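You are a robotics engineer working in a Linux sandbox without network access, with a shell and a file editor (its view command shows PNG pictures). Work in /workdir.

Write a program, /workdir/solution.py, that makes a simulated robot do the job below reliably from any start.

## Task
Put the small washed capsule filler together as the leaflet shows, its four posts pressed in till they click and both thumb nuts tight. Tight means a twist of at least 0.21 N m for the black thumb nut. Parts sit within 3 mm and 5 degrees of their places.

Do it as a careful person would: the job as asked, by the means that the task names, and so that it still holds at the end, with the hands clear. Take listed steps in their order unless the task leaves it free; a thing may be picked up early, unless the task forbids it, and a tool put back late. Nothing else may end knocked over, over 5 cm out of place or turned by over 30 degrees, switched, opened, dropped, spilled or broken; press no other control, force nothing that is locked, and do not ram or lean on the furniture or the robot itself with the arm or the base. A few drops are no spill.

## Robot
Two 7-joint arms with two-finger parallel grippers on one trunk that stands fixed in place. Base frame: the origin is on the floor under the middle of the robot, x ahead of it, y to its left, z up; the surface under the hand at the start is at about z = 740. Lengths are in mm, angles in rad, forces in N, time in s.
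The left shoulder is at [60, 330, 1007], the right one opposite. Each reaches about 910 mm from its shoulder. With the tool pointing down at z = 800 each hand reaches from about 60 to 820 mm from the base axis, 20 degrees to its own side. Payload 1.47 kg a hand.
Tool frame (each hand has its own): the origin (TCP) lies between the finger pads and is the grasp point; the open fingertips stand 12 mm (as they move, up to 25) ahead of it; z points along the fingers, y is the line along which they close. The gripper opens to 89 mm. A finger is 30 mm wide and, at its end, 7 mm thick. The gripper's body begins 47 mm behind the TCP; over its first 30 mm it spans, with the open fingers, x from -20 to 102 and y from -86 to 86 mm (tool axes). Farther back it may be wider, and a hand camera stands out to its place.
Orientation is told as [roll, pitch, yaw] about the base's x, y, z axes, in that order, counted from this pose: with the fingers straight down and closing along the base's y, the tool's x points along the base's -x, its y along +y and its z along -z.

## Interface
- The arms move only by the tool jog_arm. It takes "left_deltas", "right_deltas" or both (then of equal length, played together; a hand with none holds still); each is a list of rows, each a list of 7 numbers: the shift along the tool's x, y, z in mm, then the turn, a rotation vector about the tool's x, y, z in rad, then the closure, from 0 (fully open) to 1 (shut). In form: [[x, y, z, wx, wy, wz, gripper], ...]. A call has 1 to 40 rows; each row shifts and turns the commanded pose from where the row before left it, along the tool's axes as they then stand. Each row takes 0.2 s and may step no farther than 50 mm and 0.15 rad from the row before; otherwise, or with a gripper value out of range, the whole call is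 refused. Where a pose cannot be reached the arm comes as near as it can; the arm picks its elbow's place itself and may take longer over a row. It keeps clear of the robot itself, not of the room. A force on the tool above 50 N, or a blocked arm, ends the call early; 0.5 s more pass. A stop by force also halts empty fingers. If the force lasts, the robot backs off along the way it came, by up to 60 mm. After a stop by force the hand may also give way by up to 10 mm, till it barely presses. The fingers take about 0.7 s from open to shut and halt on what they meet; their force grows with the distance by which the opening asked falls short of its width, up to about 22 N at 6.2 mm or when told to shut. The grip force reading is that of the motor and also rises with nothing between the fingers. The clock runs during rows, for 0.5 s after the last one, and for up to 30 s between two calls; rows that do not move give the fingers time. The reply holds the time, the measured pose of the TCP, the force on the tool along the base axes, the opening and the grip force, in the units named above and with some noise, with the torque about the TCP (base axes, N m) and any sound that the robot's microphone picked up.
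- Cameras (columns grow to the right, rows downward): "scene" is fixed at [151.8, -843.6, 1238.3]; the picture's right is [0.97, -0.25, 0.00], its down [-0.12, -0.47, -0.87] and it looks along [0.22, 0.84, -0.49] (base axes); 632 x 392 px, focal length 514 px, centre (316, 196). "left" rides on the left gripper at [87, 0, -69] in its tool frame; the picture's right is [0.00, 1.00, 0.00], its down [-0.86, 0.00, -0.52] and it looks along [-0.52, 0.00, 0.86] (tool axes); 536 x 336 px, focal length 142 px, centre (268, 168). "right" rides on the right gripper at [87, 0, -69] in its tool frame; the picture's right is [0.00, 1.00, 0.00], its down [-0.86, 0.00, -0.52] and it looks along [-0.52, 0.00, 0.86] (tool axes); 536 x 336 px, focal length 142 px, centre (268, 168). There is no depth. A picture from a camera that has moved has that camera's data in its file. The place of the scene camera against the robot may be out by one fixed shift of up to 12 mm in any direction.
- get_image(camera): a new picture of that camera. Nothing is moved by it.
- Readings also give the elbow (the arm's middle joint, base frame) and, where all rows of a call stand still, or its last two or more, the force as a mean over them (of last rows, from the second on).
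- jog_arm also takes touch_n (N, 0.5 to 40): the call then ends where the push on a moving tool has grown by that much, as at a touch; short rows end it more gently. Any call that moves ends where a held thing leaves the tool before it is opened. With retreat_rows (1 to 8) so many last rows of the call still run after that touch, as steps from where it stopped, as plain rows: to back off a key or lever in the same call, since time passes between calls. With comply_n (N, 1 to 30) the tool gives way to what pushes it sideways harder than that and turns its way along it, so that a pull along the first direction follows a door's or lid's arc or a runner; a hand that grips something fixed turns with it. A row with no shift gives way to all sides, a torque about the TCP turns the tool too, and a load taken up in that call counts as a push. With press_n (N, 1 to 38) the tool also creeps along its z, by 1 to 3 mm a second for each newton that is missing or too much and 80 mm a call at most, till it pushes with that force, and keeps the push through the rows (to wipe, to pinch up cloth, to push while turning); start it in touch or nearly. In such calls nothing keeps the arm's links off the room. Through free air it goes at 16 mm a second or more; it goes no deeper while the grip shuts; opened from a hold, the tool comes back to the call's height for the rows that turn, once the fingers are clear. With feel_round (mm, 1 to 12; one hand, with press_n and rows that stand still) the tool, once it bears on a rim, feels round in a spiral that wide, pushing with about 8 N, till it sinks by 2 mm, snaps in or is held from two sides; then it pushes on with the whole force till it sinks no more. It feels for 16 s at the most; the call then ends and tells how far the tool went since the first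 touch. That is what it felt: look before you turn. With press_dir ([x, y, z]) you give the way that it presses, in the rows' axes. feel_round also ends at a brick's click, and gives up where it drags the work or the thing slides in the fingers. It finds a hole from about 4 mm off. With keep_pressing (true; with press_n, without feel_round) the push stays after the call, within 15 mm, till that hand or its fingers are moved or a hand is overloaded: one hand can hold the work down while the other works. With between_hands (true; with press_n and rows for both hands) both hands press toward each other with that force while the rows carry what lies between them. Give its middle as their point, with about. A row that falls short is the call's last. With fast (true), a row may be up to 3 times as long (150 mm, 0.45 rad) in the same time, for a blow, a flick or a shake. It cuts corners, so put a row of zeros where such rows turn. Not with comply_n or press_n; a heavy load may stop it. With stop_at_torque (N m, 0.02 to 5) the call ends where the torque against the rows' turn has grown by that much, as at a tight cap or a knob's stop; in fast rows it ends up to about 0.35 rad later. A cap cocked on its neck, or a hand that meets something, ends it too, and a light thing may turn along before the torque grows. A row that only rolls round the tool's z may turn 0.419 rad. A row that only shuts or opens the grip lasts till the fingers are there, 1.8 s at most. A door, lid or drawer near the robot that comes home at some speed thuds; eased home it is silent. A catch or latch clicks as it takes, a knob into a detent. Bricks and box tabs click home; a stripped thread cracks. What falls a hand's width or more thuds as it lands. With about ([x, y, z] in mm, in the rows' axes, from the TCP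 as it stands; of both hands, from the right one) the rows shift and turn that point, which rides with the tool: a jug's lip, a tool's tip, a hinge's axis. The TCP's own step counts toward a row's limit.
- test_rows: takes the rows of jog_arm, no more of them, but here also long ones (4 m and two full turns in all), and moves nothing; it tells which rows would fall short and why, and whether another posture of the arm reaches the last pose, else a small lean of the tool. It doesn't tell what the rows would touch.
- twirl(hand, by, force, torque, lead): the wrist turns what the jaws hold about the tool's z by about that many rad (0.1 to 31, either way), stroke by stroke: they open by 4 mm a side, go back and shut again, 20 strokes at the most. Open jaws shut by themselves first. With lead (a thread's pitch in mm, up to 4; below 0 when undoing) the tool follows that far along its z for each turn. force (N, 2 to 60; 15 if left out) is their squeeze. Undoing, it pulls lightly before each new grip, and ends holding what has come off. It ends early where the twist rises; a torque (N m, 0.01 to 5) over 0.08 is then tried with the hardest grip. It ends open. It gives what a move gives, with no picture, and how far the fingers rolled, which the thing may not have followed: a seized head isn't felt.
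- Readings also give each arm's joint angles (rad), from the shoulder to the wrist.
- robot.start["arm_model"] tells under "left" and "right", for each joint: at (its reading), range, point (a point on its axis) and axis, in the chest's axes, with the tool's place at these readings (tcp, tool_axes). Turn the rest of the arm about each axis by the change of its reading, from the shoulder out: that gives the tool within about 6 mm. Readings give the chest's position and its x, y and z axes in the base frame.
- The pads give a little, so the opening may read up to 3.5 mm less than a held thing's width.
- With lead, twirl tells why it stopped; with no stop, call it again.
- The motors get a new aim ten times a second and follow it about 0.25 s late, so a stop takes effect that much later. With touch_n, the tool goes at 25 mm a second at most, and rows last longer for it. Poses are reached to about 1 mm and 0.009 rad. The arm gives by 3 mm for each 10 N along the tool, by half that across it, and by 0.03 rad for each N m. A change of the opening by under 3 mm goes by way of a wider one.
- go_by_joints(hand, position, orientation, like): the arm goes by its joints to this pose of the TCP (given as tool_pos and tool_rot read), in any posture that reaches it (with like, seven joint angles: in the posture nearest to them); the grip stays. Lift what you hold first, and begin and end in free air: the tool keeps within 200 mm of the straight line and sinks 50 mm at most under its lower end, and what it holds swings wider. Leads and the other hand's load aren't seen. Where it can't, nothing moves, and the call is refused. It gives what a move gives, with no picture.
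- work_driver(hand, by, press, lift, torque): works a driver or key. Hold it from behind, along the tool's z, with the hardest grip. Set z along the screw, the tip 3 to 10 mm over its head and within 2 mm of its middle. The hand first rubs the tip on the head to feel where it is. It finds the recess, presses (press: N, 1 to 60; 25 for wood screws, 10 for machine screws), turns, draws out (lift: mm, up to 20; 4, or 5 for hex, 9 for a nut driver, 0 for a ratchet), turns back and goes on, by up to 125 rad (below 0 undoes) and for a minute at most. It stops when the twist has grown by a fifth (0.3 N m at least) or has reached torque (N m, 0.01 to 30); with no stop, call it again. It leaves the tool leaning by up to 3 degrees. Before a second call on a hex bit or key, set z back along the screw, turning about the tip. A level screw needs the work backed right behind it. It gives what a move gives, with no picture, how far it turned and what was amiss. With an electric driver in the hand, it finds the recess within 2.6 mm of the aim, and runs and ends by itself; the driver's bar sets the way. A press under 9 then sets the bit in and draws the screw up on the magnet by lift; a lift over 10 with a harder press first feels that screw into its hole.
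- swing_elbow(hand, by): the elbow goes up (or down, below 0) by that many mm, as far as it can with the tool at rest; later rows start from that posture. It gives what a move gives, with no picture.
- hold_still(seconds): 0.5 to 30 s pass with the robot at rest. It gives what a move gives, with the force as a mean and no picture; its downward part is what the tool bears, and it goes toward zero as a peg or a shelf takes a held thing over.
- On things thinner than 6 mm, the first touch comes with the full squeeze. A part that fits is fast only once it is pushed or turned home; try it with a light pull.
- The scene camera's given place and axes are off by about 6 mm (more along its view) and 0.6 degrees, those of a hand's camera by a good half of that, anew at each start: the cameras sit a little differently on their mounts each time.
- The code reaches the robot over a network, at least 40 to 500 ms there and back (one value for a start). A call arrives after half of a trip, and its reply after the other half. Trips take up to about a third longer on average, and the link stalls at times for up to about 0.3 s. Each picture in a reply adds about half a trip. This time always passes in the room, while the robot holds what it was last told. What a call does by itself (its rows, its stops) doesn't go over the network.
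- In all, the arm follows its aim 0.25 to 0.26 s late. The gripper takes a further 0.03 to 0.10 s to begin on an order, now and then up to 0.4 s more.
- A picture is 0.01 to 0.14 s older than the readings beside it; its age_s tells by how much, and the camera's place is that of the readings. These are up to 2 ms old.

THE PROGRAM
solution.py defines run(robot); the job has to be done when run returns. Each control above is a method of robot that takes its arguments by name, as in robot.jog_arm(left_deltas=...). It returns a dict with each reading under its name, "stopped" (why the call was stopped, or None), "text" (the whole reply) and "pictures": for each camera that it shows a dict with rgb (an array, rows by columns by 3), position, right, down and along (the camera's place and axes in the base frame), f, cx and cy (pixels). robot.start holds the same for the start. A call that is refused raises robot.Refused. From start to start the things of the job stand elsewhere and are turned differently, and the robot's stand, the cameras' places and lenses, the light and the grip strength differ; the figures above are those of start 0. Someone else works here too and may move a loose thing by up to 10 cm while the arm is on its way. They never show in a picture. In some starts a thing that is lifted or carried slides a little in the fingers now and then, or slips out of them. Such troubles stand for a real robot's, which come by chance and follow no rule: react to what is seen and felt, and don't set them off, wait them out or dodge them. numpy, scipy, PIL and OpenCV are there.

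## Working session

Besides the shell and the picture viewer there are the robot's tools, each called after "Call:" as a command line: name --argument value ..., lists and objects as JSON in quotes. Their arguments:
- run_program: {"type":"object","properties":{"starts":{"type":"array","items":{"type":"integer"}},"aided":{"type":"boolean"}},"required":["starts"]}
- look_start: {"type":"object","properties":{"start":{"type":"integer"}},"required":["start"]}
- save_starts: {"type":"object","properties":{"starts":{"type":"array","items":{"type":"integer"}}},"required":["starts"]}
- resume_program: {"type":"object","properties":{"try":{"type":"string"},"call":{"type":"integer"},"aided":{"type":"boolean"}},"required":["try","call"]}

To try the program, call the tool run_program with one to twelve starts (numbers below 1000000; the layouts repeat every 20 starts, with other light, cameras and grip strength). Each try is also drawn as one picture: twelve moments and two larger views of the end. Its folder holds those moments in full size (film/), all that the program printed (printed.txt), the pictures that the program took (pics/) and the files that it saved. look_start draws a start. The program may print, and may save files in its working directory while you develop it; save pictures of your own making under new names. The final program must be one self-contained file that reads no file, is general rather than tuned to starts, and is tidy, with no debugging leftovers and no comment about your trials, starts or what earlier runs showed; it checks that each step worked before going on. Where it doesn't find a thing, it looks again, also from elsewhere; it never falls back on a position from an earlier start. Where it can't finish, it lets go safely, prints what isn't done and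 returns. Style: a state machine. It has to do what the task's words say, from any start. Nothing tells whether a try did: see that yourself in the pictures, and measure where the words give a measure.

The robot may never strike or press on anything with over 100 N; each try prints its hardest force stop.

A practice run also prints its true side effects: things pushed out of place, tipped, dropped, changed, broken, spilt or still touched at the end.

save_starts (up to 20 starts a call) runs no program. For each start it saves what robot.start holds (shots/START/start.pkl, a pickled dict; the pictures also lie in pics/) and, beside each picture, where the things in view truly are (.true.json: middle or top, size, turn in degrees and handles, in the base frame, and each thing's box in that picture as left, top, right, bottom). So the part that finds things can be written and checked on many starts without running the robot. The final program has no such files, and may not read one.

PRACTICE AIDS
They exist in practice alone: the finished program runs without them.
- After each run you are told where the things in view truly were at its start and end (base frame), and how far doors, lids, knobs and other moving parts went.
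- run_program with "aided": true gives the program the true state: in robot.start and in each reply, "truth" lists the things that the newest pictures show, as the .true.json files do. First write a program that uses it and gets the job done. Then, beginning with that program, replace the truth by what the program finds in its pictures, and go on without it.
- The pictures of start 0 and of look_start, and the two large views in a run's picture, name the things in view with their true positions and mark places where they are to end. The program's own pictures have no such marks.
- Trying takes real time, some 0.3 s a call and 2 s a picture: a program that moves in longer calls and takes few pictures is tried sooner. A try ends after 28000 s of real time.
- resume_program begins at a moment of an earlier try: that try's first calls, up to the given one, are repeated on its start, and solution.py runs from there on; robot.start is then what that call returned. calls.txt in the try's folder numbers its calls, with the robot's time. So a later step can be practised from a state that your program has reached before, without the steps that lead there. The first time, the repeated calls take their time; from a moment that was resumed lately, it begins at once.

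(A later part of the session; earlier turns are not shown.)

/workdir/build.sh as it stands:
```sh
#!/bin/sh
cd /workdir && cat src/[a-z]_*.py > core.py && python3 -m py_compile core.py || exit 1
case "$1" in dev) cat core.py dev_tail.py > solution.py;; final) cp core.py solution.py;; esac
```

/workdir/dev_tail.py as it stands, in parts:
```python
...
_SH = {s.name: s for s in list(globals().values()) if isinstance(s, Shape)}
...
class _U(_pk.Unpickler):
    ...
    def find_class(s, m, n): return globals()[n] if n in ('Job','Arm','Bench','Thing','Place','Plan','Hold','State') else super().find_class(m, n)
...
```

```bash
cd /workdir; cat src/i_job.py
```

```text
# ---------------------------------------------------------------- the job

class State(enum.Enum):
    FIND_BOARD = enum.auto()
    CALIBRATE = enum.auto()
    SURVEY = enum.auto()
    CHOOSE = enum.auto()
    SEARCH = enum.auto()
    APPROACH = enum.auto()
    PICK = enum.auto()
    CARRY = enum.auto()
    SEAT = enum.auto()
    CHECK = enum.auto()
    SET_DOWN = enum.auto()
    RUN_NUTS_DOWN = enum.auto()
    TIGHTEN = enum.auto()
    RECOVER = enum.auto()
    GIVE_UP = enum.auto()
    WITHDRAW = enum.auto()
    END = enum.auto()


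TABLE_HEIGHT = 740.0
MOST_SETBACKS = 8
SURVEY_SPOTS = [(x * (-1) ** row - 30, y) for row, y in enumerate(range(-390, 251, 160)) for x in (-140, 0, 140)]
SEARCH_AREA = ((20, -20, 0), (235, 470))
# Along the plate that is looked at: the spot aimed at, and the wrist's winding and leans.
CALIBRATION_VIEWS = [(50, 0.3, 0.0, 0.3), (-50, 0.5, -0.25, 0.0), (0, 1.3, 0.35, -0.1), (45, 2.2, -0.35, 0.2),
                     (-30, 3.0, 0.0, 0.0)]
BASE_PLAY = np.array([2.5, 2.5, 0.3, 0.002, 0.002, 0.025])
IN_PLACE = np.array([0.8, 0.8, 3, 0.01, 0.01, 0.01])
IN_HAND = np.array([0.7, 0.4, 4, 0.01, 0.03, 0.01])
IN_HAND_BROAD = np.array([3, 0.5, 4, 0.01, 0.06, 0.01])


class Job:
    """The state machine.  Each state is the method of its name, and returns the next state."""

    def __init__(self, robot):
        self.robot = robot
        self.arms = [Arm(robot, name) for name in HANDS]
        self.steps = leaflet_steps()
        self.bench = self.base = self.place = self.part = self.plan = self.aim = self.lost_at = None
        self.surveyed = self.direct = self.nuts_tight = False
        self.setbacks = self.misses = 0
        self.shunned = []

    def run(self, state=State.FIND_BOARD):
        while state is not State.END:
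            try:
                state = getattr(self, state.name.lower())()
            except (Mishap, self.robot.Refused) as mishap:
                print(f"{state.name.lower()}: {mishap}")
                self.setbacks += 1
                if self.setbacks > MOST_SETBACKS + 2:
                    self.report()
                    return
                state = State.RECOVER

    @property
    def places(self):
        return [place for step in self.steps for place in step]

    def loose(self, shape):
        seated = [place.part for place in self.places]
        return [part for part in self.bench.of_shape(shape) if part not in seated]

    def use(self, arm):
        """Gives the work to this arm, once the other is out of its way."""
        if arm is not self.arm:
            self.arm.travel(self.arm.home, self.bench.room())
            self.arm = arm
        return arm

    # -- looking

    def look_from(self, eye, arms=None, like=None):
        """A view from about this place, with whichever arm and turn of the wrist gets there most easily."""
        room, options = self.bench.room(), []
        for arm, yaw in itertools.product(arms or self.arms, np.arange(24) * PI / 12):
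            pose = arm.viewpoint(eye, pointing_down((0, 0, 0), yaw), room)
            turning = abs(arm.winding(pose) - arm.winding(arm.pose if like is None else like))
            higher = placed(pose, arm.mount[:3, 3])[2] - eye[2]
            options.append((arm.strain(pose) + 0.4 * turning + 0.02 * higher + 2 * (arm is not self.arm), arm, pose))
        for cost, arm, pose in sorted(options, key=lambda option: option[0])[:6]:
            if np.isfinite(cost) and arm.reaches(raised(pose, 30), pose):
                self.use(arm).travel(pose, room)
                return [arm.look()]
        return []

    def scout(self, spots, height):
        """Views from this high above the board over each of these spots."""
        z = self.bench.board.pose[2, 3] + BOARD_TOP + height
        return [view for spot in spots for view in self.look_from(np.array([spot[0], spot[1], z]))]

    def survey_views(self):
        """Views of the whole bench; after each setback from somewhat other places."""
        aside = 70 * min(self.setbacks, 1) * np.array([np.cos(2.4 * self.setbacks), np.sin(2.4 * self.setbacks), 0])
        spots = placed(self.bench.board.pose, [(x, y, 0) for x, y in SURVEY_SPOTS]) + aside
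        return self.scout(spots if self.arm.side < 0 else spots[::-1], 180)

    def identify(self, shape, views, centre, half, count):
        """Adds to the bench up to so many things of this shape; a doubtful one is first looked at from close by."""
        floors = self.bench.floors(centre, half)
        for thing in self.bench.search(shape, views, centre, half, floors, count + 3):
            if count > 0 and thing.merit > 0.6 * shape.faint and self.bench.could_lie(shape, thing.pose):
                self.bench.parts.append(thing)
                eye = thing.middle + (shape.size + 100) * UP
                sure = thing.merit > 1.3 * shape.faint
                count -= sure or self.bench.confirm(thing, self.look_from(eye) + self.look_from(eye + (-50, 40, 0)))

    def refit_base(self, views):
        """Follows the base, which stands loose and may have shifted, and with it all that is seated on it."""
        seated = [place.part for place in self.places if place.part]
        load = self.arm.load.shape.at(self.arm.load_pose) if self.arm.load else []
        others = self.bench.prisms(self.base, *seated) + load
        covering = [item for part in seated for item in part.prisms]
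        seen = examine(BASE, self.base.pose, views, others + covering, BASE_PLAY)
        if seen.merit < BASE.faint:
            views = views + self.scout(placed(self.base.pose, [(-60, -90, 0), (-60, 90, 0)]), 220)
            others = self.bench.prisms(self.base, *seated)
            poses = likely_poses(BASE, np.eye(4), views, self.base.middle, (150, 150), [self.base.pose[2, 3]], 3)
            seen = max([examine(BASE, self.base.pose, views, others + covering, BASE_PLAY)]
                       + [examine(BASE, pose, views, others, BASE_PLAY) for pose in itertools.islice(poses, 6)],
                       key=lambda thing: thing.merit)
            if seen.merit < BASE.faint:
                raise Mishap("the base is not to be seen")
        change = frame((*seen.pose[:2, 3], self.base.pose[2, 3]), heading(seen.pose) * UP) @ inv(self.base.pose)
        for thing in [self.base] + seated:
            thing.pose = change @ thing.pose

    def look_at_place(self, place):
        """The part in a place as it shows from where the hand is, and if it does not, from above as well."""
        views = [self.arm.look()]
        self.refit_base(views)
        for aside in (None, (0, 0, 0), (-70, 50, 0)):
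            if aside is not None:
                views += self.look_from(place.part.middle + (aside[0], aside[1], 150))
            seen = examine(place.shape, place.part.pose, views, self.bench.prisms(place.part), IN_PLACE)
            if seen.merit > 0.7 * place.shape.faint:
                return seen
        return None

    # -- states: getting to know the bench

    def find_board(self):
        pictures = self.robot.start["pictures"]
        if self.setbacks:
            for arm in self.arms:
                arm.move(pointing_down((380 + 20 * self.setbacks, 190 * arm.side, 1080), 0.4 * arm.side))
            pictures = {name: self.robot.get_image(camera=name)["pictures"][name] for name in pictures}
        views = [View(pictures["scene"], camera_pose(pictures["scene"]))]
        views += [arm.view(pictures[arm.name]) for arm in self.arms]
        poses = likely_poses(KIT, np.eye(4), views, (450, 0), (400, 600), [TABLE_HEIGHT], cell=5)
        kits = [examine(KIT, pose, views, [], np.array((8, 8, 5, 0.003, 0.003, 0.04)))
                for pose in itertools.islice(poses, 1)]
        if not kits or kits[0].merit < KIT.faint:
            raise Mishap("the board with the parts is not to be seen")
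        self.bench = Bench(upright(kits[0].pose))
        return State.CALIBRATE

    def calibrate(self):
        """Finds each camera's true pose on its hand, from views of a plate."""
        shape, racked = RACKED[(1, 0, 2)[self.setbacks % 3]]
        pose = self.bench.board.pose @ racked
        self.arms[1].travel(self.arms[1].home, self.bench.room())
        for arm in self.arms:
            room, views, tools = self.bench.room(), [], []
            for along, winding, roll, pitch in CALIBRATION_VIEWS:
                aim = placed(pose, (0, along, shape.prisms[0].high))
                yaw = arm.bearing(pointing_down(aim, 0)) + arm.side * winding
                attitude = about_z(yaw) @ about_y(pitch) @ about_x(arm.side * roll) @ DOWN
                target = arm.viewpoint(aim - 155 * turned(attitude, (-0.25, 0, 0.97)), attitude, room)
                target = room.over(target, arm.cloud(OPEN), 25)
                if arm.reaches(raised(target, 30), target):
                    self.use(arm).travel(target, room)
                    views.append(arm.look())
                    tools.append(arm.pose)
            if len(views) < 3:
                raise Mishap(f"the {arm.name} camera does not get over the {shape.name}")
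            mount, fitted = fit_mount(shape, pose, views, tools, arm.mount)
            for view, tool in zip(views, tools):
                view.pose = tool @ mount
            if evidence(shape, fitted, views, [])[0] < 0.4:
                raise Mishap(f"the {arm.name} camera's views of the {shape.name} do not agree")
            arm.mount, pose = mount, fitted
        return State.SURVEY

    def survey(self):
        views = self.survey_views()
        self.bench.take_stock(views)
        centre, half = placed(self.bench.board.pose, SEARCH_AREA[0]), SEARCH_AREA[1]
        wanted = [BASE] + [place.shape for place in self.places]
        for shape in sorted(dict.fromkeys(wanted), key=lambda shape: -shape.size):
            missing = wanted.count(shape) - len(self.bench.of_shape(shape))
            if missing:
                self.identify(shape, views, centre, half, missing)
        if not self.bench.of_shape(BASE):
            raise Mishap("the base is not to be seen")
        self.base = self.bench.of_shape(BASE)[0]
        self.base.pose = moved_to(upright(self.base.pose), (*self.base.pose[:2, 3], self.bench.board_top))
        self.surveyed, self.setbacks = True, 0
        return State.CHOOSE

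    def search(self):
        """Looks for the part that is wanted: around where it was last, then over the whole bench."""
        shape = self.place.shape
        known = len(self.loose(shape))
        if self.lost_at is not None:
            for ring in ([(-40, -60), (-40, 60)], [(80, 110), (80, -110), (-140, -130), (-140, 130)]):
                views = self.scout(self.lost_at[:2] + np.array(ring), 180) + (views if len(ring) > 2 else [])
                self.identify(shape, views, self.lost_at, (45 * len(ring) + 50,) * 2, 1)
                if len(self.loose(shape)) > known:
                    break
            self.lost_at = None
        if len(self.loose(shape)) == known:
            self.setbacks += 1
            centre, half = placed(self.bench.board.pose, SEARCH_AREA[0]), SEARCH_AREA[1]
            self.identify(shape, self.survey_views(), centre, half, 1)
        return State.CHOOSE

    # -- states: one part after another

    def choose(self):
        """Takes up the leaflet's next step: its place farthest to a side first, with the part nearest to it."""
        if self.setbacks > MOST_SETBACKS:
            return State.GIVE_UP
        if all(place.part for place in self.places if place.shape is NUT) and not self.nuts_tight:
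            self.part = None
            return State.RUN_NUTS_DOWN
        step = next((step for step in self.steps if not all(place.part for place in step)), None)
        if step is None:
            return State.WITHDRAW
        self.place = max((place for place in step if not place.part),
                         key=lambda place: round(abs((self.base.pose @ place.pose)[1, 3]) / 30))
        loose = self.loose(self.place.shape)
        if not loose or self.lost_at is not None:
            return State.SEARCH
        self.part = min(loose, key=lambda part: norm(part.middle - (self.base.pose @ self.place.pose)[:3, 3]))
        return State.APPROACH

    def make_plan(self, arms):
        """Plans the part's way to its place or, failing that, to a free spot from which it is easier to take."""
        part, place, room = self.part, self.place, self.bench.room(self.part)
        goals = [self.base.pose @ place.pose @ symmetry for symmetry in part.shape.symmetries()[:part.shape.turns]]
        self.plan, self.direct = plan_move(part, goals, place.drop, arms, room, self.shunned), True
        if self.plan is None:
            placers = [arm for arm in arms if 215 < norm(arm.outward(goals[0] @ DOWN)) < 716][:1]
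            for arm, attitude in itertools.product(arms, (upright(part.pose), part.pose)):
                spots = free_spots(part, attitude, self.bench, [arm] + placers)
                self.plan, self.direct = plan_move(part, spots, 0, [arm], room, self.shunned), False
                if self.plan:
                    break
        if self.plan is None:
            raise Mishap(f"the {part.shape.name} cannot be taken as it lies")

    def approach(self):
        """Goes over the part, looks at it twice, and plans the grasp by what that shows."""
        self.make_plan(sorted(self.arms, key=lambda arm: arm is not self.arm))
        arm, part, room = self.use(self.plan.arm), self.part, self.bench.room()
        arm.closure = closure_for(max(self.plan.opening, 40))
        views = self.look_from(part.middle + (0.5 * part.shape.size + 115) * UP, [arm], self.plan.grasp)
        arm.travel(room.over(self.plan.grasp, arm.cloud(arm.width), 18), room)
        views.append(arm.look())
        if not self.bench.confirm(part, views):
            print(f"the {part.shape.name} is no longer where it was")
            self.lost_at = part.middle
            self.setbacks += 1
            return State.CHOOSE
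        self.make_plan(sorted(self.arms, key=lambda other: other is not arm))
        return State.PICK if self.plan.arm is arm else State.APPROACH

    def pick(self):
        arm, part, plan = self.arm, self.part, self.plan
        held = inv(plan.hold.grip)
        depth = tip_depth(plan.hold.width) - placed(held, part.shape.skin)[:, 2].min()
        before = plan.grasp @ shift(0, 0, -depth - 8)
        arm.travel(before, self.bench.room(), plan.opening)
        arm.settle(before, (0, 0, 20), within=0.7)
        self.shunned.append(plan.grasp)
        if arm.probe(plan.grasp, touch=4, step=3):
            if distance(arm.pose, plan.grasp) > 3:
                raise Mishap(f"the fingers met something above the {part.shape.name}")
            arm.move(raised(arm.pose, 0.7))
        else:
            arm.settle(plan.grasp, (0, 0, 20), within=1.0)
        arm.shut()
        if not -4.5 < arm.width - plan.hold.width < 3:
            arm.open_to(plan.opening)
            raise Mishap(f"the fingers did not get hold of the {part.shape.name}")
        x, _, z = (inv(arm.pose) @ plan.grasp)[:3, 3]
        arm.load = Thing(part.shape, shift(x, 0, z) @ held)
        self.bench.parts.remove(part)
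        self.aim = inv(self.base.pose) @ plan.goal
        arm.move(raised(arm.pose, 27), step=7)
        return State.CARRY if self.direct else State.SET_DOWN

    def tool_for(self, z):
        """The tool's pose that has the load over its place, with the load's underside at this height in the base."""
        return self.base.pose @ moved_to(self.aim, (*self.aim[:2, 3], z)) @ inv(self.arm.load.pose)

    def load_height(self):
        return (inv(self.base.pose) @ self.arm.load_pose)[2, 3]

    def refit_load(self, view):
        """Finds how the load lies in the fingers by now."""
        arm, shape = self.arm, self.arm.load.shape
        spread = IN_HAND_BROAD if shape.turns == 2 else IN_HAND
        seen = examine(shape, arm.load_pose, [view], [], spread, arm.pose)
        if seen.merit > 0.4 * shape.faint:
            arm.load.pose = inv(arm.pose) @ seen.pose

    def carry(self):
        """Brings the part near its place, and there sees afresh how it is held and where the base stands."""
        arm, room = self.arm, self.bench.room()
        aside = turned(self.base.pose, (-65 if arm.load.shape.turns == 2 else 0, 0, 0))
        hover = shift(*aside) @ self.tool_for(self.place.entry + 25)
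        arm.travel(room.over(hover, arm.cloud(arm.width), 14), room)
        view = arm.look()
        self.refit_load(view)
        self.refit_base([view])
        return State.SEAT

    def seat(self):
        """Lowers the part onto what guides it, feels for the way where it bears on a rim, and lets it go."""
        arm, place = self.arm, self.place
        ready = self.tool_for(place.entry + 4)
        arm.travel(ready, self.bench.room())
        arm.settle(ready, arm.load.pose[:3, 3])
        seat, clicked = place.pose[2, 3], False
        for _ in range(4):
            way = self.load_height() - self.aim[2, 3] + (1 if place.drop < 8 else 0)
            touched = way <= 0 or arm.probe(raised(arm.pose, -way), place.touch)
            clicked |= "snap" in arm.heard
            if not touched or self.load_height() - seat < place.drop:
                break
            arm.press_down(place.touch + 2, 3, feel_round=4)
            clicked |= "snap" in arm.heard
        else:
            raise Mishap(f"the {place.shape.name} does not go in")
        if place.shape is POST and not clicked:
            self.click_home()
        arm.open_to(self.plan.hold.width + 2 * RELEASE_SLACK)
        place.part, self.part = Thing(place.shape, self.base.pose @ place.pose), None
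        self.bench.parts.append(place.part)
        self.rise(35)
        return State.CHECK

    def click_home(self):
        arm = self.arm
        for force in (12, 15, 19):
            arm.press_down(force)
            if "snap" in arm.heard:
                return
        if not arm.probe(raised(arm.pose, 9), touch=3, step=1):
            raise Mishap("the post has not clicked in")

    def rise(self, margin=15):
        """Goes straight up until all of the hand is over the skyline, slowly at first."""
        arm = self.arm
        clear = self.bench.room().over(arm.pose, arm.cloud(arm.width), margin)
        slow = raised(arm.pose, min(distance(arm.pose, clear), 40))
        if not arm.jog(arm.rows(arm.route([slow], 8))):
            arm.wait()
        arm.move(clear, step=25)

    def check(self):
        place = self.place
        seen = self.look_at_place(place)
        off = None if seen is None else placed(inv(place.part.pose), seen.middle) - place.shape.middle
        if off is None or norm(off[:2]) > 3 or off[2] > 4:
            self.part, place.part = place.part, None
            raise Mishap(f"the {place.shape.name} is not in its place")
        print(f"{place.shape.name} in place")
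        self.setbacks, self.misses, self.shunned = 0, 0, []
        return State.CHOOSE

    def set_down(self):
        """Puts the load on a free spot, to take it afresh from there."""
        arm, room = self.arm, self.bench.room()
        part = Thing(arm.load.shape, arm.load_pose)
        goals = [self.plan.goal] if not self.direct else free_spots(part, upright(part.pose), self.bench, [arm])
        goal = next((goal for goal in goals if arm.reaches(raised(goal, 60) @ inv(arm.load.pose))), None)
        if goal is None:
            raise Mishap(f"there is no free spot for the {part.shape.name}")
        arm.travel(raised(goal, 15) @ inv(arm.load.pose), room)
        arm.probe(raised(arm.pose, -25), touch=3)
        part.pose = arm.load_pose
        arm.open_to(self.plan.hold.width + 2 * RELEASE_SLACK)
        self.bench.parts.append(part)
        self.rise()
        self.setbacks, self.misses = self.setbacks + 1, 0
        return State.CHOOSE

    # -- states: the thumb nuts

    def over_nut(self, place):
        """Goes over a nut on its stud, sees how high it sits, and returns the tool's pose for turning it."""
        nut, room = place.part, self.bench.room()
        grips = [(arm, nut.pose @ about_z(yaw) @ SCREWING.grip) for arm in self.arms for yaw in np.arange(24) * PI / 12]
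        grips.sort(key=lambda entry: entry[0].strain(entry[1]) + 0.2 * (entry[0] is not self.arm)
                   + 0.1 * abs(entry[0].winding(entry[1]) - PI))
        arm, grip = next(((arm, grip) for arm, grip in grips[::6] if arm.reaches(raised(grip, 80), grip)), (None, None))
        if arm is None:
            raise Mishap("a thumb nut is out of reach")
        turn = inv(nut.pose) @ grip
        self.use(arm).travel(raised(grip, 60), room, SCREWING.width + 12)
        seen = self.look_at_place(place)
        if seen is None:
            self.part, place.part = nut, None
            raise Mishap("a thumb nut is not on its stud")
        nut.pose = raised(nut.pose, seen.middle[2] - nut.middle[2])
        return nut.pose @ turn

    def take_nut(self, grip):
        self.arm.travel(raised(grip, 22), self.bench.room(), SCREWING.width + 10)
        self.arm.settle(raised(grip, 22), within=1.0)
        if self.arm.probe(grip, touch=4, step=3):
            raise Mishap("the fingers met something above a thumb nut")
        self.arm.settle(grip)

    def nut_gap(self, place):
        return (inv(self.base.pose) @ place.part.pose)[2, 3] - NUT_SEAT

    def run_nuts_down(self):
        """Both nuts go nearly down first: one alone would lever the long plate up at its other end."""
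        for place in (place for place in self.places if place.shape is NUT):
            for _ in range(3):
                grip = self.over_nut(place)
                if self.nut_gap(place) < 2.2:
                    break
                self.take_nut(grip)
                sunk = self.arm.spin(2 * PI * (self.nut_gap(place) - 1) / THREAD_PITCH, SCREWING.width + 10)
                place.part.pose = raised(place.part.pose, -sunk)
                self.rise()
            else:
                raise Mishap("a thumb nut does not run down")
        return State.TIGHTEN

    def tighten(self):
        """Tightens the nuts by turns, until one of them is found still tight after the other."""
        nuts = [place for place in self.places if place.shape is NUT][::-1]
        for count, place in enumerate(nuts * 3):
            self.take_nut(self.over_nut(place))
            turned_by = self.arm.tighten(TIGHT)
            place.part.pose = self.base.pose @ moved_to(place.pose, (*place.pose[:2, 3], NUT_SEAT))
            self.rise()
            if count >= 2 and turned_by < 0.8:
                print("thumb nuts tight")
                self.nuts_tight, self.setbacks = True, 0
                return State.CHOOSE
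        raise Mishap("the thumb nuts do not stay tight")

    # -- states: mishaps and the end

    def recover(self):
        arm = self.arm
        if not self.surveyed:
            return State.FIND_BOARD if self.setbacks <= MOST_SETBACKS else State.WITHDRAW
        if arm.load and arm.width < 3:
            self.lost_at, self.part = placed(arm.load_pose, arm.load.shape.middle), None
            arm.open_to(40)
        self.rise()
        if self.setbacks > MOST_SETBACKS:
            return State.GIVE_UP
        if arm.load:
            self.misses += 1
            return State.CARRY if self.direct and self.misses < 3 else State.SET_DOWN
        return State.CHOOSE

    def give_up(self):
        return State.SET_DOWN if self.arm.load else State.WITHDRAW

    def withdraw(self):
        if self.bench:
            self.arm.travel(self.arm.home, self.bench.room(), OPEN)
        self.report()
        return State.END

    def report(self):
        left = [place.shape.name for place in self.places if not place.part] + ["tightening"] * (not self.nuts_tight)
        print("not done: " + ", ".join(left) if left else "the filler is together")


def run(robot):
    Job(robot).run()
```

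```bash
cd /workdir; cat dev_tail.py; cat off.py; cat viz.py
```

```text
# ================================================================ development only
import pickle as _pk, os as _os, time as _tm, json as _js, io as _io, traceback as _tb, re as _re
np.set_printoptions(suppress=True, linewidth=220, precision=2)
_SH = {s.name: s for s in list(globals().values()) if isinstance(s, Shape)}
_LOG = [None]; _N = [0]; _T = [0.0]; _TRUTH = {}
def _log(*a):
    if _LOG[0]: print(f'[{_N[0]} {_T[0]:.0f}s]', *a, file=_LOG[0], flush=True)
class _P(_pk.Pickler):
    def persistent_id(s, o):
        if isinstance(o, Shape): return ('shape', o.name)
        if isinstance(o, _Rec): return ('robot', '')
        return None
class _U(_pk.Unpickler):
    def persistent_load(s, i): return _SH[i[1]] if i[0] == 'shape' else s.robot
    def find_class(s, m, n): return globals()[n] if n in ('Job','Arm','Bench','Thing','Place','Plan','Hold','State') else super().find_class(m, n)
class _Rec:
    def __init__(s, robot):
        s.r = robot; s.Refused = robot.Refused; s.start = robot.start; s.f = open('rec.pkl', 'wb'); s.keep('start', {}, robot.start)
    def keep(s, name, k, r):
        r = dict(r); r['pictures'] = {c: {**p, 'rgb': cv2.imencode('.png', p['rgb'])[1]} for c, p in (r.get('pictures') or {}).items()}; r.pop('text', None)
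        _pk.dump((name, k, r), s.f); s.f.flush()
    def __getattr__(s, name):
        def call(**k):
            _N[0] += 1
            r = getattr(s.r, name)(**k); s.keep(name, k, r); _T[0] = r.get('time', _T[0]) or _T[0]
            if name == 'get_image':
                t = r.get('truth'); _TRUTH['t'] = t['things'] if isinstance(t, dict) else t
            elif name == 'test_rows':
                if 'every row is in reach' not in r: _log('   test', r.get('text', '')[:160].replace('\n', ' '))
            else:
                h = k.get('hand') or ('left' if 'left_deltas' in k else 'right'); rows = np.array(k.get(h + '_deltas', [[0] * 7]))
                ex = {a: b for a, b in k.items() if not a.endswith('deltas') and a != 'press_dir'}
                xt = {a: str(b)[:90] for a, b in r.items() if b and not a.startswith(('left', 'right', 'chest', 'text', 'pictures', 'time', 'arm_model', 'truth', 'stopped in', 'stops so'))}
                _log('   ', name[:3], h[0], len(rows), ex or '', np.array(r[h + '_tool_pos']), np.array(r[h + '_tool_rot']), 'F', np.array(r[h + '_force']), 'M', r[h + '_moment'][2], 'w', r[h + '_grip_width'], xt or '')
            return r
        return call
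_NAME = {SPRING:'coil spring',NUT:'black thumb nut',TAMPER:'small blue tamper',GUARD_FRAME:'small guard frame',EJECTOR:'ejector plate',POST:'guide post',WASHER:'steel washer',CARD:'white scraper card',MIDDLE_PLATE:'small middle plate',CAPPING_PLATE:'small capping plate',LONG_PLATE:'long hole plate'}
def _err(t):
    c = [x for x in _TRUTH.get('t') or [] if x['name'] == _NAME.get(t.shape)]
    if not c: return ''
    x = min(c, key=lambda x: norm(t.middle - x['centre'])); return f"err{t.middle - x['centre']} true tilt {x['tilt']}" if norm(t.middle - x['centre']) < 25 else ''
def _say(t): return f'{t.shape.name} m{t.merit:.2f} {t.middle} yaw{np.degrees(heading(t.pose)):.1f} tilt{np.degrees(tilt(t.pose)):.1f} {_err(t)}'
def _wrap(cls, name, after):
    f = getattr(cls, name)
    def g(s, *a, **k):
        b = after(s, a, None, None); r = f(s, *a, **k); after(s, a, r, b if b is not None else 0); return r
    setattr(cls, name, g)
def _state(name):
    f = getattr(Job, name)
    def g(s):
        if name in ('choose', 'tighten', 'search', 'pick', 'carry') and _LOG[0]:
            with open(f'job_{_N[0]}.pkl', 'wb') as o: _P(o).dump((s, name))
        _log(name.upper(), s.place.shape.name if s.place else '', f'cpu{_tm.process_time():.0f}')
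        try: return f(s)
        except Mishap as m: _log('MISHAP', m); raise
    setattr(Job, name, g)
for _s in State:
    if _s is not State.END: _state(_s.name.lower())
_wrap(Bench, 'take_stock', lambda s, a, r, b: b is None or _log('  stock', s.board.pose[:3, 3], 'leaflet', s.leaflet.pose[:3, 3], round(heading(s.leaflet.pose), 2), ' '.join(f'{p.shape.name[:3]}{p.merit:.2f}' for p in s.parts)))
_wrap(Bench, 'search', lambda s, a, r, b: b is None or [_log('  cand', _say(t)) for t in r])
_wrap(Bench, 'confirm', lambda s, a, r, b: b is None or _log('  confirm', r, _say(a[0])))
_wrap(Job, 'make_plan', lambda s, a, r, b: b is None or _log('  plan', s.plan.arm.name, 'direct' if s.direct else 'VIA', 'hold', HOLDS[s.part.shape].index(s.plan.hold), 'open', s.plan.opening, 'wind', np.array([s.plan.arm.winding(p) for p in (s.plan.grasp, s.plan.goal @ s.plan.hold.grip)]), 'goal', s.plan.goal[:3, 3]))
_wrap(Job, 'refit_base', lambda s, a, r, b: s.base.pose if b is None else _log('  base', s.base.pose[:3, 3], round(np.degrees(heading(s.base.pose)), 2), 'moved', round(distance(b, s.base.pose), 1), f'm{_M[0].merit:.2f}'))
_wrap(Job, 'refit_load', lambda s, a, r, b: s.arm.load.pose if b is None else _log('  load shift', placed(s.arm.load.pose, s.arm.load.shape.middle) - placed(b, s.arm.load.shape.middle), np.degrees(turn_of(s.arm.load.pose @ inv(b))), _say(_M[0]), '| before', _err(Thing(s.arm.load.shape, s.arm.pose @ b))))
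_wrap(Job, 'look_at_place', lambda s, a, r, b: b is None or _log('  seen', r is not None, _say(_M[0]), 'off', _M[0].middle - a[0].part.middle))
_M = [None]; _examine = examine
def examine(*a, **k):
    _M[0] = _examine(*a, **k); return _M[0]
def run(robot):
    _LOG[0] = open('log.txt', 'w'); rec = _Rec(robot); job = None; state = State.FIND_BOARD
    if robot.start['time'] > 0:
        path = open('/workdir/resume.txt').read().strip(); u = _U(open(path, 'rb')); u.robot = rec; job, name = u.load(); state = State[name.upper()]
        _N[0] = int(_re.findall(r'job_(\d+)', path)[0])
        for p, q in zip(job.places, [q for st in leaflet_steps() for q in st]): p.pose, p.entry, p.drop, p.touch = q.pose, q.entry, q.drop, q.touch
        if job.plan: job.plan.hold = min(HOLDS[job.place.shape], key=lambda h: np.abs(h.grip - job.plan.hold.grip).sum())
    import builtins; out = []
    globals()['print'] = lambda *a, **k: builtins.print(*a, **k) if 'file' in k else (out.append(a[0]), _log('>>', *a))
    try: (job or Job(rec)).run(state)
    except Exception: _log(_tb.format_exc()); out.append(_tb.format_exc()[-300:])
    builtins.print(f'{sum("in place" in o for o in out)} placed, {_T[0]:.0f}s;', '; '.join(o for o in out if 'in place' not in o)[-500:])
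# offline helpers
import pickle, time, numpy as np, cv2
from core import *
from viz import grid
np.set_printoptions(suppress=True,linewidth=200,precision=2)
def T(tool):
    m=np.eye(4); m[:3,3]=tool[0]; m[:3,:3]=tool[1]; return m
def load(s,run='012'):
    P=pickle.load(open(f'/workdir/runs/{run}_start{s}/P.pkl','rb')); out=[]
    for p in P:
        t=T(p['tool']); v=View(p,camera_pose(p),[(q,t) for q in finger_prisms(p['w'])+PALM]); v.tool=t; v.hand=p['hand']; v.tag=p['tag']; v.truth=p['truth']; out.append(v)
    return out
def truths(V):
    D={}
    for v in V:
        for t in v.truth or []: D[(t['name'],tuple(t['centre']))]=t
    return list(D.values())
def draw(view,items,others=(),scale=3,crop=None,gamma=1):
    im=cv2.resize(np.clip(255*(view.image/255)**gamma,0,255).astype('uint8'),None,fx=scale,fy=scale,interpolation=cv2.INTER_CUBIC); allp=[]
    for shape,pose in items:
        oth=[q for s,p in list(items)+list(others) if p is not pose for q in s.at(p)]
        for s in sights_of(shape,pose,[view],oth):
            px,n=view.project_edges(placed(pose,s.points),turned(pose,s.ways)); allp.append(px)
            for a,b in zip(px,n):
                t=np.array([-b[1],b[0]])*.5
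                cv2.line(im,tuple(np.round(((a-t+.5)*scale-.5)*16).astype(int).tolist()),tuple(np.round(((a+t+.5)*scale-.5)*16).astype(int).tolist()),(255,0,255),1,cv2.LINE_AA,4)
    if crop is not None:
        c=view.project(placed(items[0][1],items[0][0].middle)); c=((c+.5)*scale).astype(int); h=np.array(np.broadcast_to(crop,2))*scale
        im=cv2.copyMakeBorder(im,h[1]*2,h[1]*2,h[0]*2,h[0]*2,cv2.BORDER_CONSTANT); c=np.clip(c+2*h,h,np.array(im.shape[1::-1])-h); im=im[c[1]-h[1]:c[1]+h[1],c[0]-h[0]:c[0]+h[0]]
    return im
def cal(s):
    V=load(s); M=pickle.load(open('/workdir/mounts.pkl','rb'))
    for v in V: v.pose=v.tool@M[s,v.hand]
    o=np.array([t for t in truths(V) if t['name']=='long hole plate'][0]['centre'])
    return V,shift(*(o+[100,0,-30]))
import json,glob
def start_views(s):
    st=pickle.load(open(f'/workdir/shots/{s}/start.pkl','rb')); V=[]
    for c,p in st['pictures'].items():
        bl=[]
        if c!='scene':
            t=frame(st[c+'_tool_pos'],Rotation.from_euler('xyz',st[c+'_tool_rot']).as_rotvec())@DOWN; bl=[(q,t) for q in finger_prisms(89)+PALM]
        v=View(p,camera_pose(p),bl); v.hand=c; V.append(v)
    TT={}
    for f in glob.glob(f'/workdir/shots/{s}/pics/*.true.json'):
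        for t in json.load(open(f))['things']: TT[(t['name'],tuple(t['centre']))]=t
    o=np.array([t for t in TT.values() if t['name']=='long hole plate'][0]['centre'])
    return V,shift(*(o+[100,0,-30])),list(TT.values())
import numpy as np, pickle
from PIL import Image, ImageDraw
def grid(ims,out='v/a.png',cols=2,scale=1.8,crop=None,rot=False,labels=None):
    L=[]
    for i,a in enumerate(ims):
        im=a if isinstance(a,Image.Image) else Image.fromarray(np.clip(a,0,255).astype('uint8'))
        im=im.convert('RGB')
        if crop: im=im.crop(crop)
        if rot: im=im.rotate(180)
        im=im.resize((int(im.width*scale),int(im.height*scale)),Image.BICUBIC)
        if labels: ImageDraw.Draw(im).text((3,3),str(labels[i]),fill=(255,0,255))
        L.append(im)
    w=max(i.width for i in L);h=max(i.height for i in L)
    W=Image.new('RGB',(w*cols,h*((len(L)+cols-1)//cols)))
    for i,im in enumerate(L): W.paste(im,((i%cols)*w,(i//cols)*h))
    W.save('/workdir/'+out)
import cv2
def proj(p,X):
    d=np.asarray(X,float)-p['position']; z=d@p['along']
    return np.stack([p['cx']+p['f']*(d@p['right'])/z-0.5,p['cy']+p['f']*(d@p['down'])/z-0.5],-1)
def ortho(p,c,half,z,res=0.25):
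    xs=c[0]+np.arange(half[0],-half[0],-res); ys=c[1]+np.arange(half[1],-half[1],-res)
    X,Y=np.meshgrid(xs,ys,indexing='ij'); uv=proj(p,np.stack([X,Y,np.full_like(X,z)],-1)).astype('float32')
    return cv2.remap(p['rgb'],uv[...,0],uv[...,1],cv2.INTER_CUBIC)
def plane(p,o,a,b,ra,rb,res=0.4,gamma=1.0,step=10):
    A=np.arange(*ra,res);B=np.arange(*rb,res); X=np.array(o,float)+A[None,:,None]*np.array(a,float)+B[::-1,None,None]*np.array(b,float)
    uv=proj(p,X).astype('float32'); im=cv2.remap(p['rgb'],uv[...,0],uv[...,1],cv2.INTER_CUBIC); im=(255*(im/255.)**gamma).astype('uint8')
    im=Image.fromarray(im); d=ImageDraw.Draw(im)
    for x in range(int(np.ceil(ra[0]/step))*step,ra[1],step):
        for y in range(int(np.ceil(rb[0]/step))*step,rb[1],step):
            u,v=(x-ra[0])/res,(rb[1]-y)/res-1; d.rectangle([u,v,u+1,v+1],fill=(255,0,255))
            if x==int(np.ceil(ra[0]/step))*step and y%(2*step)==0: d.text((u+2,v-5),str(y),fill=(255,0,0))
            if y==int(np.ceil(rb[0]/step))*step and x%(2*step)==0: d.text((u-6,v-12),str(x),fill=(255,0,0))
    return im
def fixed(p,M,h):
    from scipy.spatial.transform import Rotation as Rot
    OFF={'left':np.array([-.83,.47,.15]),'right':np.array([-1.02,-.55,-.62])}
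    A=np.stack([p['right'],p['down'],p['along']],1); m=M[h+'6']; q=dict(p); q['position']=p['position']+A@m[:3]-OFF[h]
    q['right'],q['down'],q['along']=(A@Rot.from_rotvec(m[3:]).as_matrix()).T; return q
```

```bash
cd /workdir; ./build.sh dev; ls runs | tail -5
```

```text
012_start12
012_start15
012_start19
012_start4
012_start9
```

Call:
run_program --starts '[0,1,3]' --aided true

```text
start 0: the program ran to its end; ended at 142 s after 89 calls; force stops 0; side effects: none; picture: runs/013_start0/film.png
truly, at the start (base frame, mm): coil spring middle [447.0, -358.0, 750.0], turned -159.0 degrees; coil spring middle [452.0, -269.0, 762.0], turned 39.0 degrees; coil spring middle [574.0, -269.0, 750.0], turned -166.0 degrees; coil spring middle [344.0, 12.0, 762.0], turned -73.0 degrees; ejector plate middle [537.0, 313.0, 760.0], turned -17.0 degrees; long hole plate middle [285.0, 10.0, 770.0], turned -90.0 degrees; small middle plate middle [275.0, 235.0, 768.0], turned -90.0 degrees; small capping plate middle [377.0, 235.0, 769.0], turned -90.0 degrees; small guard frame middle [344.0, -374.0, 752.0], turned -135.0 degrees; steel washer middle [447.0, -155.0, 761.0], turned -90.0 degrees; steel washer middle [447.0, -195.0, 761.0], turned -90.0 degrees; small blue tamper middle [510.0, -215.0, 770.0], turned -90.0 degrees; white scraper card middle [525.0, 10.0, 779.0], turned -90.0 degrees; guide post middle [345.0, -155.0, 795.0], turned -90.0 degrees; guide post middle [345.0, -195.0, 795.0], turned -90.0 degrees; guide post middle [345.0, -235.0, 795.0], turned -90.0 degrees
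truly, at the end (base frame, mm): coil spring middle [447.0, -358.0, 750.0], turned -159.0 degrees; coil spring middle [452.0, -269.0, 762.0], turned 39.0 degrees; coil spring middle [574.0, -269.0, 750.0], turned -166.0 degrees; coil spring middle [344.0, 12.0, 762.0], turned -73.0 degrees; ejector plate middle [537.0, 313.0, 760.0], turned -17.0 degrees; long hole plate middle [285.0, 10.0, 770.0], turned -90.0 degrees; small middle plate middle [275.0, 235.0, 768.0], turned -90.0 degrees; small capping plate middle [377.0, 235.0, 769.0], turned -90.0 degrees; small guard frame middle [344.0, -374.0, 752.0], turned -135.0 degrees; steel washer middle [447.0, -155.0, 761.0], turned -90.0 degrees; steel washer middle [447.0, -195.0, 761.0], turned -90.0 degrees; small blue tamper middle [510.0, -215.0, 770.0], turned -90.0 degrees; white scraper card middle [525.0, 10.0, 779.0], turned -90.0 degrees; guide post middle [345.0, -155.0, 795.0], turned -90.0 degrees; guide post middle [345.0, -195.0, 795.0], turned -90.0 degrees; guide post middle [345.0, -235.0, 795.0], turned -90.0 degrees
0 placed, 142s; elf, state.name.lower())()
  File "solution.py", line 1789, in g
    with open(f'job_{_N[0]}.pkl', 'wb') as o: _P(o).dump((s, name))
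                                              ~~~~~~~~~~^^^^^^^^^^^
_pickle.PicklingError: Can't pickle <class '<run_path>.Job'>: import of module '<run_path>' failed

start 1: the program ran to its end; ended at 83 s after 75 calls; force stops 0; side effects: none; picture: runs/013_start1/film.png
truly, at the start (base frame, mm): coil spring middle [199.0, -177.0, 750.0], turned -77.0 degrees; coil spring middle [383.0, -323.0, 750.0], turned -165.0 degrees; coil spring middle [600.0, -201.0, 750.0], turned 17.0 degrees; coil spring middle [505.0, -266.0, 750.0], turned -138.0 degrees; ejector plate middle [480.0, 285.0, 772.0], turned -90.0 degrees; long hole plate middle [285.0, 60.0, 770.0], turned -90.0 degrees; small middle plate middle [275.0, 285.0, 768.0], turned -90.0 degrees; small capping plate middle [377.0, 285.0, 769.0], turned -90.0 degrees; small guard frame middle [270.0, -165.0, 770.0], turned -90.0 degrees; steel washer middle [447.0, -105.0, 761.0], turned -90.0 degrees; steel washer middle [447.0, -145.0, 761.0], turned -90.0 degrees; small blue tamper middle [510.0, -165.0, 770.0], turned -90.0 degrees; white scraper card middle [525.0, 60.0, 779.0], turned -90.0 degrees; guide post middle [345.0, -105.0, 795.0], turned -90.0 degrees; guide post middle [345.0, -145.0, 795.0], turned -90.0 degrees; guide post middle [345.0, -185.0, 795.0], turned -90.0 degrees
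truly, at the end (base frame, mm): coil spring middle [199.0, -177.0, 750.0], turned -77.0 degrees; coil spring middle [383.0, -323.0, 750.0], turned -165.0 degrees; coil spring middle [600.0, -201.0, 750.0], turned 17.0 degrees; coil spring middle [505.0, -266.0, 750.0], turned -138.0 degrees; ejector plate middle [480.0, 285.0, 772.0], turned -90.0 degrees; long hole plate middle [285.0, 60.0, 770.0], turned -90.0 degrees; small middle plate middle [275.0, 285.0, 768.0], turned -90.0 degrees; small capping plate middle [377.0, 285.0, 769.0], turned -90.0 degrees; small guard frame middle [270.0, -165.0, 770.0], turned -90.0 degrees; steel washer middle [447.0, -105.0, 761.0], turned -90.0 degrees; steel washer middle [447.0, -145.0, 761.0], turned -90.0 degrees; small blue tamper middle [510.0, -165.0, 770.0], turned -90.0 degrees; white scraper card middle [525.0, 60.0, 779.0], turned -90.0 degrees; guide post middle [345.0, -105.0, 795.0], turned -90.0 degrees; guide post middle [345.0, -145.0, 795.0], turned -90.0 degrees; guide post middle [345.0, -185.0, 795.0], turned -90.0 degrees
0 placed, 82s; elf, state.name.lower())()
  File "solution.py", line 1789, in g
    with open(f'job_{_N[0]}.pkl', 'wb') as o: _P(o).dump((s, name))
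                                              ~~~~~~~~~~^^^^^^^^^^^
_pickle.PicklingError: Can't pickle <class '<run_path>.Job'>: import of module '<run_path>' failed

start 3: the program ran to its end; ended at 92 s after 79 calls; force stops 0; side effects: none; picture: runs/013_start3/film.png
truly, at the start (base frame, mm): coil spring middle [559.0, -339.0, 750.0], turned 25.0 degrees; coil spring middle [641.0, -109.0, 762.0], turned -37.0 degrees; coil spring middle [295.0, -34.0, 750.0], turned -1.0 degrees; coil spring middle [456.0, -338.0, 750.0], turned -166.0 degrees; ejector plate middle [580.0, 235.0, 772.0], turned -90.0 degrees; long hole plate middle [385.0, 10.0, 770.0], turned -90.0 degrees; small middle plate middle [375.0, 235.0, 768.0], turned -90.0 degrees; small capping plate middle [477.0, 235.0, 769.0], turned -90.0 degrees; small guard frame middle [370.0, -215.0, 770.0], turned -90.0 degrees; steel washer middle [547.0, -195.0, 761.0], turned -90.0 degrees; small blue tamper middle [610.0, -215.0, 770.0], turned -90.0 degrees; white scraper card middle [625.0, 10.0, 779.0], turned -90.0 degrees; guide post middle [445.0, -155.0, 795.0], turned -90.0 degrees; guide post middle [445.0, -195.0, 795.0], turned -90.0 degrees; guide post middle [445.0, -235.0, 795.0], turned -90.0 degrees; guide post middle [445.0, -275.0, 795.0], turned -90.0 degrees
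truly, at the end (base frame, mm): coil spring middle [559.0, -339.0, 750.0], turned 25.0 degrees; coil spring middle [641.0, -109.0, 762.0], turned -37.0 degrees; coil spring middle [295.0, -34.0, 750.0], turned -1.0 degrees; coil spring middle [456.0, -338.0, 750.0], turned -166.0 degrees; ejector plate middle [580.0, 235.0, 772.0], turned -90.0 degrees; long hole plate middle [385.0, 10.0, 770.0], turned -90.0 degrees; small middle plate middle [375.0, 235.0, 768.0], turned -90.0 degrees; small capping plate middle [477.0, 235.0, 769.0], turned -90.0 degrees; small guard frame middle [370.0, -215.0, 770.0], turned -90.0 degrees; steel washer middle [547.0, -195.0, 761.0], turned -90.0 degrees; small blue tamper middle [610.0, -215.0, 770.0], turned -90.0 degrees; white scraper card middle [625.0, 10.0, 779.0], turned -90.0 degrees; guide post middle [445.0, -155.0, 795.0], turned -90.0 degrees; guide post middle [445.0, -195.0, 795.0], turned -90.0 degrees; guide post middle [445.0, -235.0, 795.0], turned -90.0 degrees; guide post middle [445.0, -275.0, 795.0], turned -90.0 degrees
0 placed, 91s; elf, state.name.lower())()
  File "solution.py", line 1789, in g
    with open(f'job_{_N[0]}.pkl', 'wb') as o: _P(o).dump((s, name))
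                                              ~~~~~~~~~~^^^^^^^^^^^
_pickle.PicklingError: Can't pickle <class '<run_path>.Job'>: import of module '<run_path>' failed
```

```bash
cd /workdir; python3 - <<'E'
s=open('dev_tail.py').read()
s=s.replace("""        if isinstance(o, _Rec): return ('robot', '')
""","""        if isinstance(o, _Rec): return ('robot', '')
        if isinstance(o, type) and o.__module__ == __name__: return ('class', o.__name__)
""")
s=s.replace("""return _SH[i[1]] if i[0] == 'shape' else s.robot""","""return _SH[i[1]] if i[0] == 'shape' else globals()[i[1]] if i[0] == 'class' else s.robot""")
s=s.replace("""    def find_class(s, m, n): return globals()[n] if n in ('Job','Arm','Bench','Thing','Place','Plan','Hold','State') else super().find_class(m, n)
""","")
open('dev_tail.py','w').write(s)
E
grep -v "jog\|Traceback\|File\|^  *[a-z~^(]" runs/013_start0/log.txt | cut -c1-220; tail -3 runs/013_start0/calls.txt; head -30 runs/013_start0/log.txt | cut -c1-200
```

```text
[0 0s] FIND_BOARD  cpu1
[0 0s] CALIBRATE  cpu3
[32 42s] SURVEY  cpu10
[77 81s]   stock [384.89  10.62 739.65] leaflet [573.    -2.9  746.11] 0.05 bas1.39 lon1.57 mid1.70 cap1.54 tam0.98 scr0.44 pos0.81 pos0.73 pos0.75 pos0.59 was0.63 was0.72
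[77 81s]   cand ejector plate m1.18 [537.03 313.09 761.19] yaw72.4 tilt0.2 err[0.03 0.09 1.19] true tilt 0
[77 81s]   cand guard frame m1.22 [ 344.65 -373.97  752.35] yaw135.4 tilt4.6 err[0.65 0.03 0.35] true tilt 5
[77 81s]   cand guard frame m0.95 [594.05  32.88 767.43] yaw2.1 tilt23.8 
[77 81s]   cand guard frame m0.77 [350.41  58.26 756.7 ] yaw0.2 tilt1.2 
[77 81s]   cand guard frame m0.70 [511.95  69.35 758.75] yaw-0.2 tilt10.4 
[77 81s]   cand thumb nut m1.29 [ 495.91 -364.35  748.58] yaw-19.4 tilt0.1 
[77 81s]   cand thumb nut m1.07 [346.82 -37.33 758.74] yaw-1.8 tilt0.1 
[77 81s]   cand thumb nut m0.81 [ 612.33 -180.98  789.18] yaw10.1 tilt90.1 
[77 81s]   cand thumb nut m0.77 [ 596.9  -182.38  772.06] yaw4.7 tilt90.0 
[77 81s]   cand thumb nut m0.73 [594.71 -62.14 771.29] yaw19.7 tilt0.0 
[83 116s]   cand thumb nut m0.88 [346.43 -38.02 760.01] yaw-3.8 tilt0.0 
[83 116s]   confirm True thumb nut m0.88 [346.43 -38.02 760.01] yaw-3.8 tilt0.0 
[83 116s]   cand spring m1.16 [ 447.1  -357.6   750.51] yaw-1.2 tilt0.1 err[0.1  0.4  0.51] true tilt 0
[83 116s]   cand spring m1.08 [ 452.08 -268.74  761.75] yaw11.1 tilt0.0 err[ 0.08  0.26 -0.25] true tilt 0
[83 116s]   cand spring m1.08 [ 574.2  -268.74  750.35] yaw-6.5 tilt0.1 err[0.2  0.26 0.35] true tilt 0
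[83 116s]   cand spring m0.87 [343.75  12.45 762.17] yaw2.5 tilt0.0 err[-0.25  0.45  0.17] true tilt 0
[83 116s]   cand spring m0.77 [ 604.56 -160.76  775.22] yaw-33.2 tilt0.1 
[83 116s]   cand spring m0.60 [ 394.51 -236.05  760.86] yaw11.6 tilt0.1 
[83 116s]   cand spring m0.55 [471.14 348.09 763.99] yaw163.4 tilt90.0 
[89 142s]   cand spring m1.19 [344.26  11.98 763.28] yaw17.4 tilt0.3 err[ 0.26 -0.02  1.28] true tilt 0
[89 142s]   confirm True spring m1.19 [344.26  11.98 763.28] yaw17.4 tilt0.3 err[ 0.26 -0.02  1.28] true tilt 0
_pickle.PicklingError: Can't pickle <class '<run_path>.Job'>: import of module '<run_path>' failed

87 140.7 s test_rows
88 141.8 s jog_arm
89 141.9 s get_image
[0 0s] FIND_BOARD  cpu1
[0 0s] CALIBRATE  cpu3
[1 4s]     jog r 7  [ 327.9 -481.5 1021.2] [-0.   0.  -0.9] F [-0.1 -0.8 -0.6] M 0.0 w 88.8 
[3 7s]     jog l 7  [340.7  10.8 836.7] [-0.    0.3  -0.59] F [1.7 0.3 0. ] M -0.02 w 88.9 
[6 8s]     jog l 4  [335.9 -54.5 854.7] [-0.24  0.   -0.53] F [-0.1 -0.4 -0.3] M 0.02 w 88.9 
[9 12s]     jog l 11  [334.3 -12.4 855. ] [ 0.35 -0.1   0.33] F [-0.5 -0.4  1. ] M -0.01 w 88.9 
[12 16s]     jog l 13  [275.1 113.9 839.8] [-0.36  0.21  1.29] F [-0.6 -0.5 -0.8] M -0.01 w 88.9 
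[15 18s]     jog l 8  [266.8  16.6 853.8] [-0.01 -0.01  1.99] F [-0.5  0.8  0. ] M -0.01 w 88.9 
[18 25s]     jog l 13  [ 330.   479.9 1021.2] [-0.    0.01  0.9 ] F [0.4 0.  1.4] M 0.01 w 88.9 
[19 29s]     jog r 16  [342.9 112.9 838.1] [-0.01  0.3   0.74] F [-0.2 -0.3  0.1] M 0.01 w 88.8 
[22 32s]     jog r 6  [335.1 -41.9 855.4] [ 0.25 -0.01  0.42] F [-0.1  0.4  0.4] M 0.01 w 88.8 
[25 36s]     jog r 10  [332.4  24.9 854.6] [-0.35 -0.1  -0.32] F [-0.2  0.8  0.7] M -0.01 w 88.8 
[28 39s]     jog r 12  [285.  -14.  843.5] [ 0.35  0.2  -1.16] F [ 0.4 -0.4  0.9] M 0.02 w 88.8 
[31 42s]     jog r 10  [262.9 -62.8 857.9] [-0.    0.   -2.06] F [ 0.  -0.3 -0.5] M -0.03 w 88.8 
[32 42s] SURVEY  cpu10
[34 49s]     jog r 11  [ 267.9 -469.   860.1] [ 0.    0.01 -1.04] F [-0.1  0.6  0.8] M -0.02 w 88.8 
[37 51s]     jog r 4  [ 425.5 -454.1  862.5] [ 0.   -0.01 -0.79] F [ 0.  -0.4 -0.1] M -0.03 w 88.8 
[40 53s]     jog r 4  [ 565.7 -448.4  857.5] [-0.    0.01 -0.79] F [ 0.  -0.4 -0.1] M -0.02 w 88.8 
[43 55s]     jog r 5  [ 578.6 -269.7  864.8] [-0.01 -0.   -0.52] F [-0.8 -0.5  0. ] M 0.01 w 88.8 
[46 57s]     jog r 4  [ 435.7 -269.6  859. ] [ 0.01 -0.01 -0.53] F [-1.4  0.1  0.4] M -0.03 w 88.8 
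[49 59s]     jog r 6  [ 309.2 -232.6  860. ] [0.   0.   0.01] F [ 0.1 -0.8 -0.5] M 0.02 w 88.8 
[52 62s]     jog r 7  [304.5 -49.9 859.9] [-0.    0.01  0.26] F [ 0.3 -1.   1.5] M 0.0 w 88.8 
[55 64s]     jog r 4  [446.4 -69.8 861.6] [ 0. -0.  0.] F [ 0.  -0.3  0.5] M 0.0 w 88.8 
[58 66s]     jog r 4  [580.  -88.2 862.3] [ 0.    0.   -0.26] F [1.2 0.6 0.1] M 0.02 w 88.8 
[61 68s]     jog r 4  [582.7  70.2 861. ] [ 0.   -0.   -0.26] F [ 0.3  0.7 -0.5] M -0.01 w 88.8 
[64 70s]     jog r 4  [439.5  91.2 863.9] [-0. -0.  0.] F [-0.6  0.   0.1] M 0.0 w 88.8 
[67 73s]     jog r 4  [303.3 115.5 862.5] [0.   0.01 0.26] F [0.1 0.5 0.2] M 0.02 w 88.8 
[70 76s]     jog r 4  [296.7 273.4 858.9] [ 0.   -0.    0.26] F [-0.6 -0.5  0.4] M 0.01 w 88.8 
[73 78s]     jog r 6  [429.  202.9 860.7] [ 0.    0.   -0.52] F [ 0.2 -0.3  1.7] M 0.02 w 88.8 
[76 81s]     jog r 8  [484.1 167.1 860.6] [ 0.    0.   -1.57] F [ 0.1 -0.3  0. ] M -0.01 w 88.8 
```

```bash
cd /workdir; ./build.sh dev
```

```text
(no output)
```

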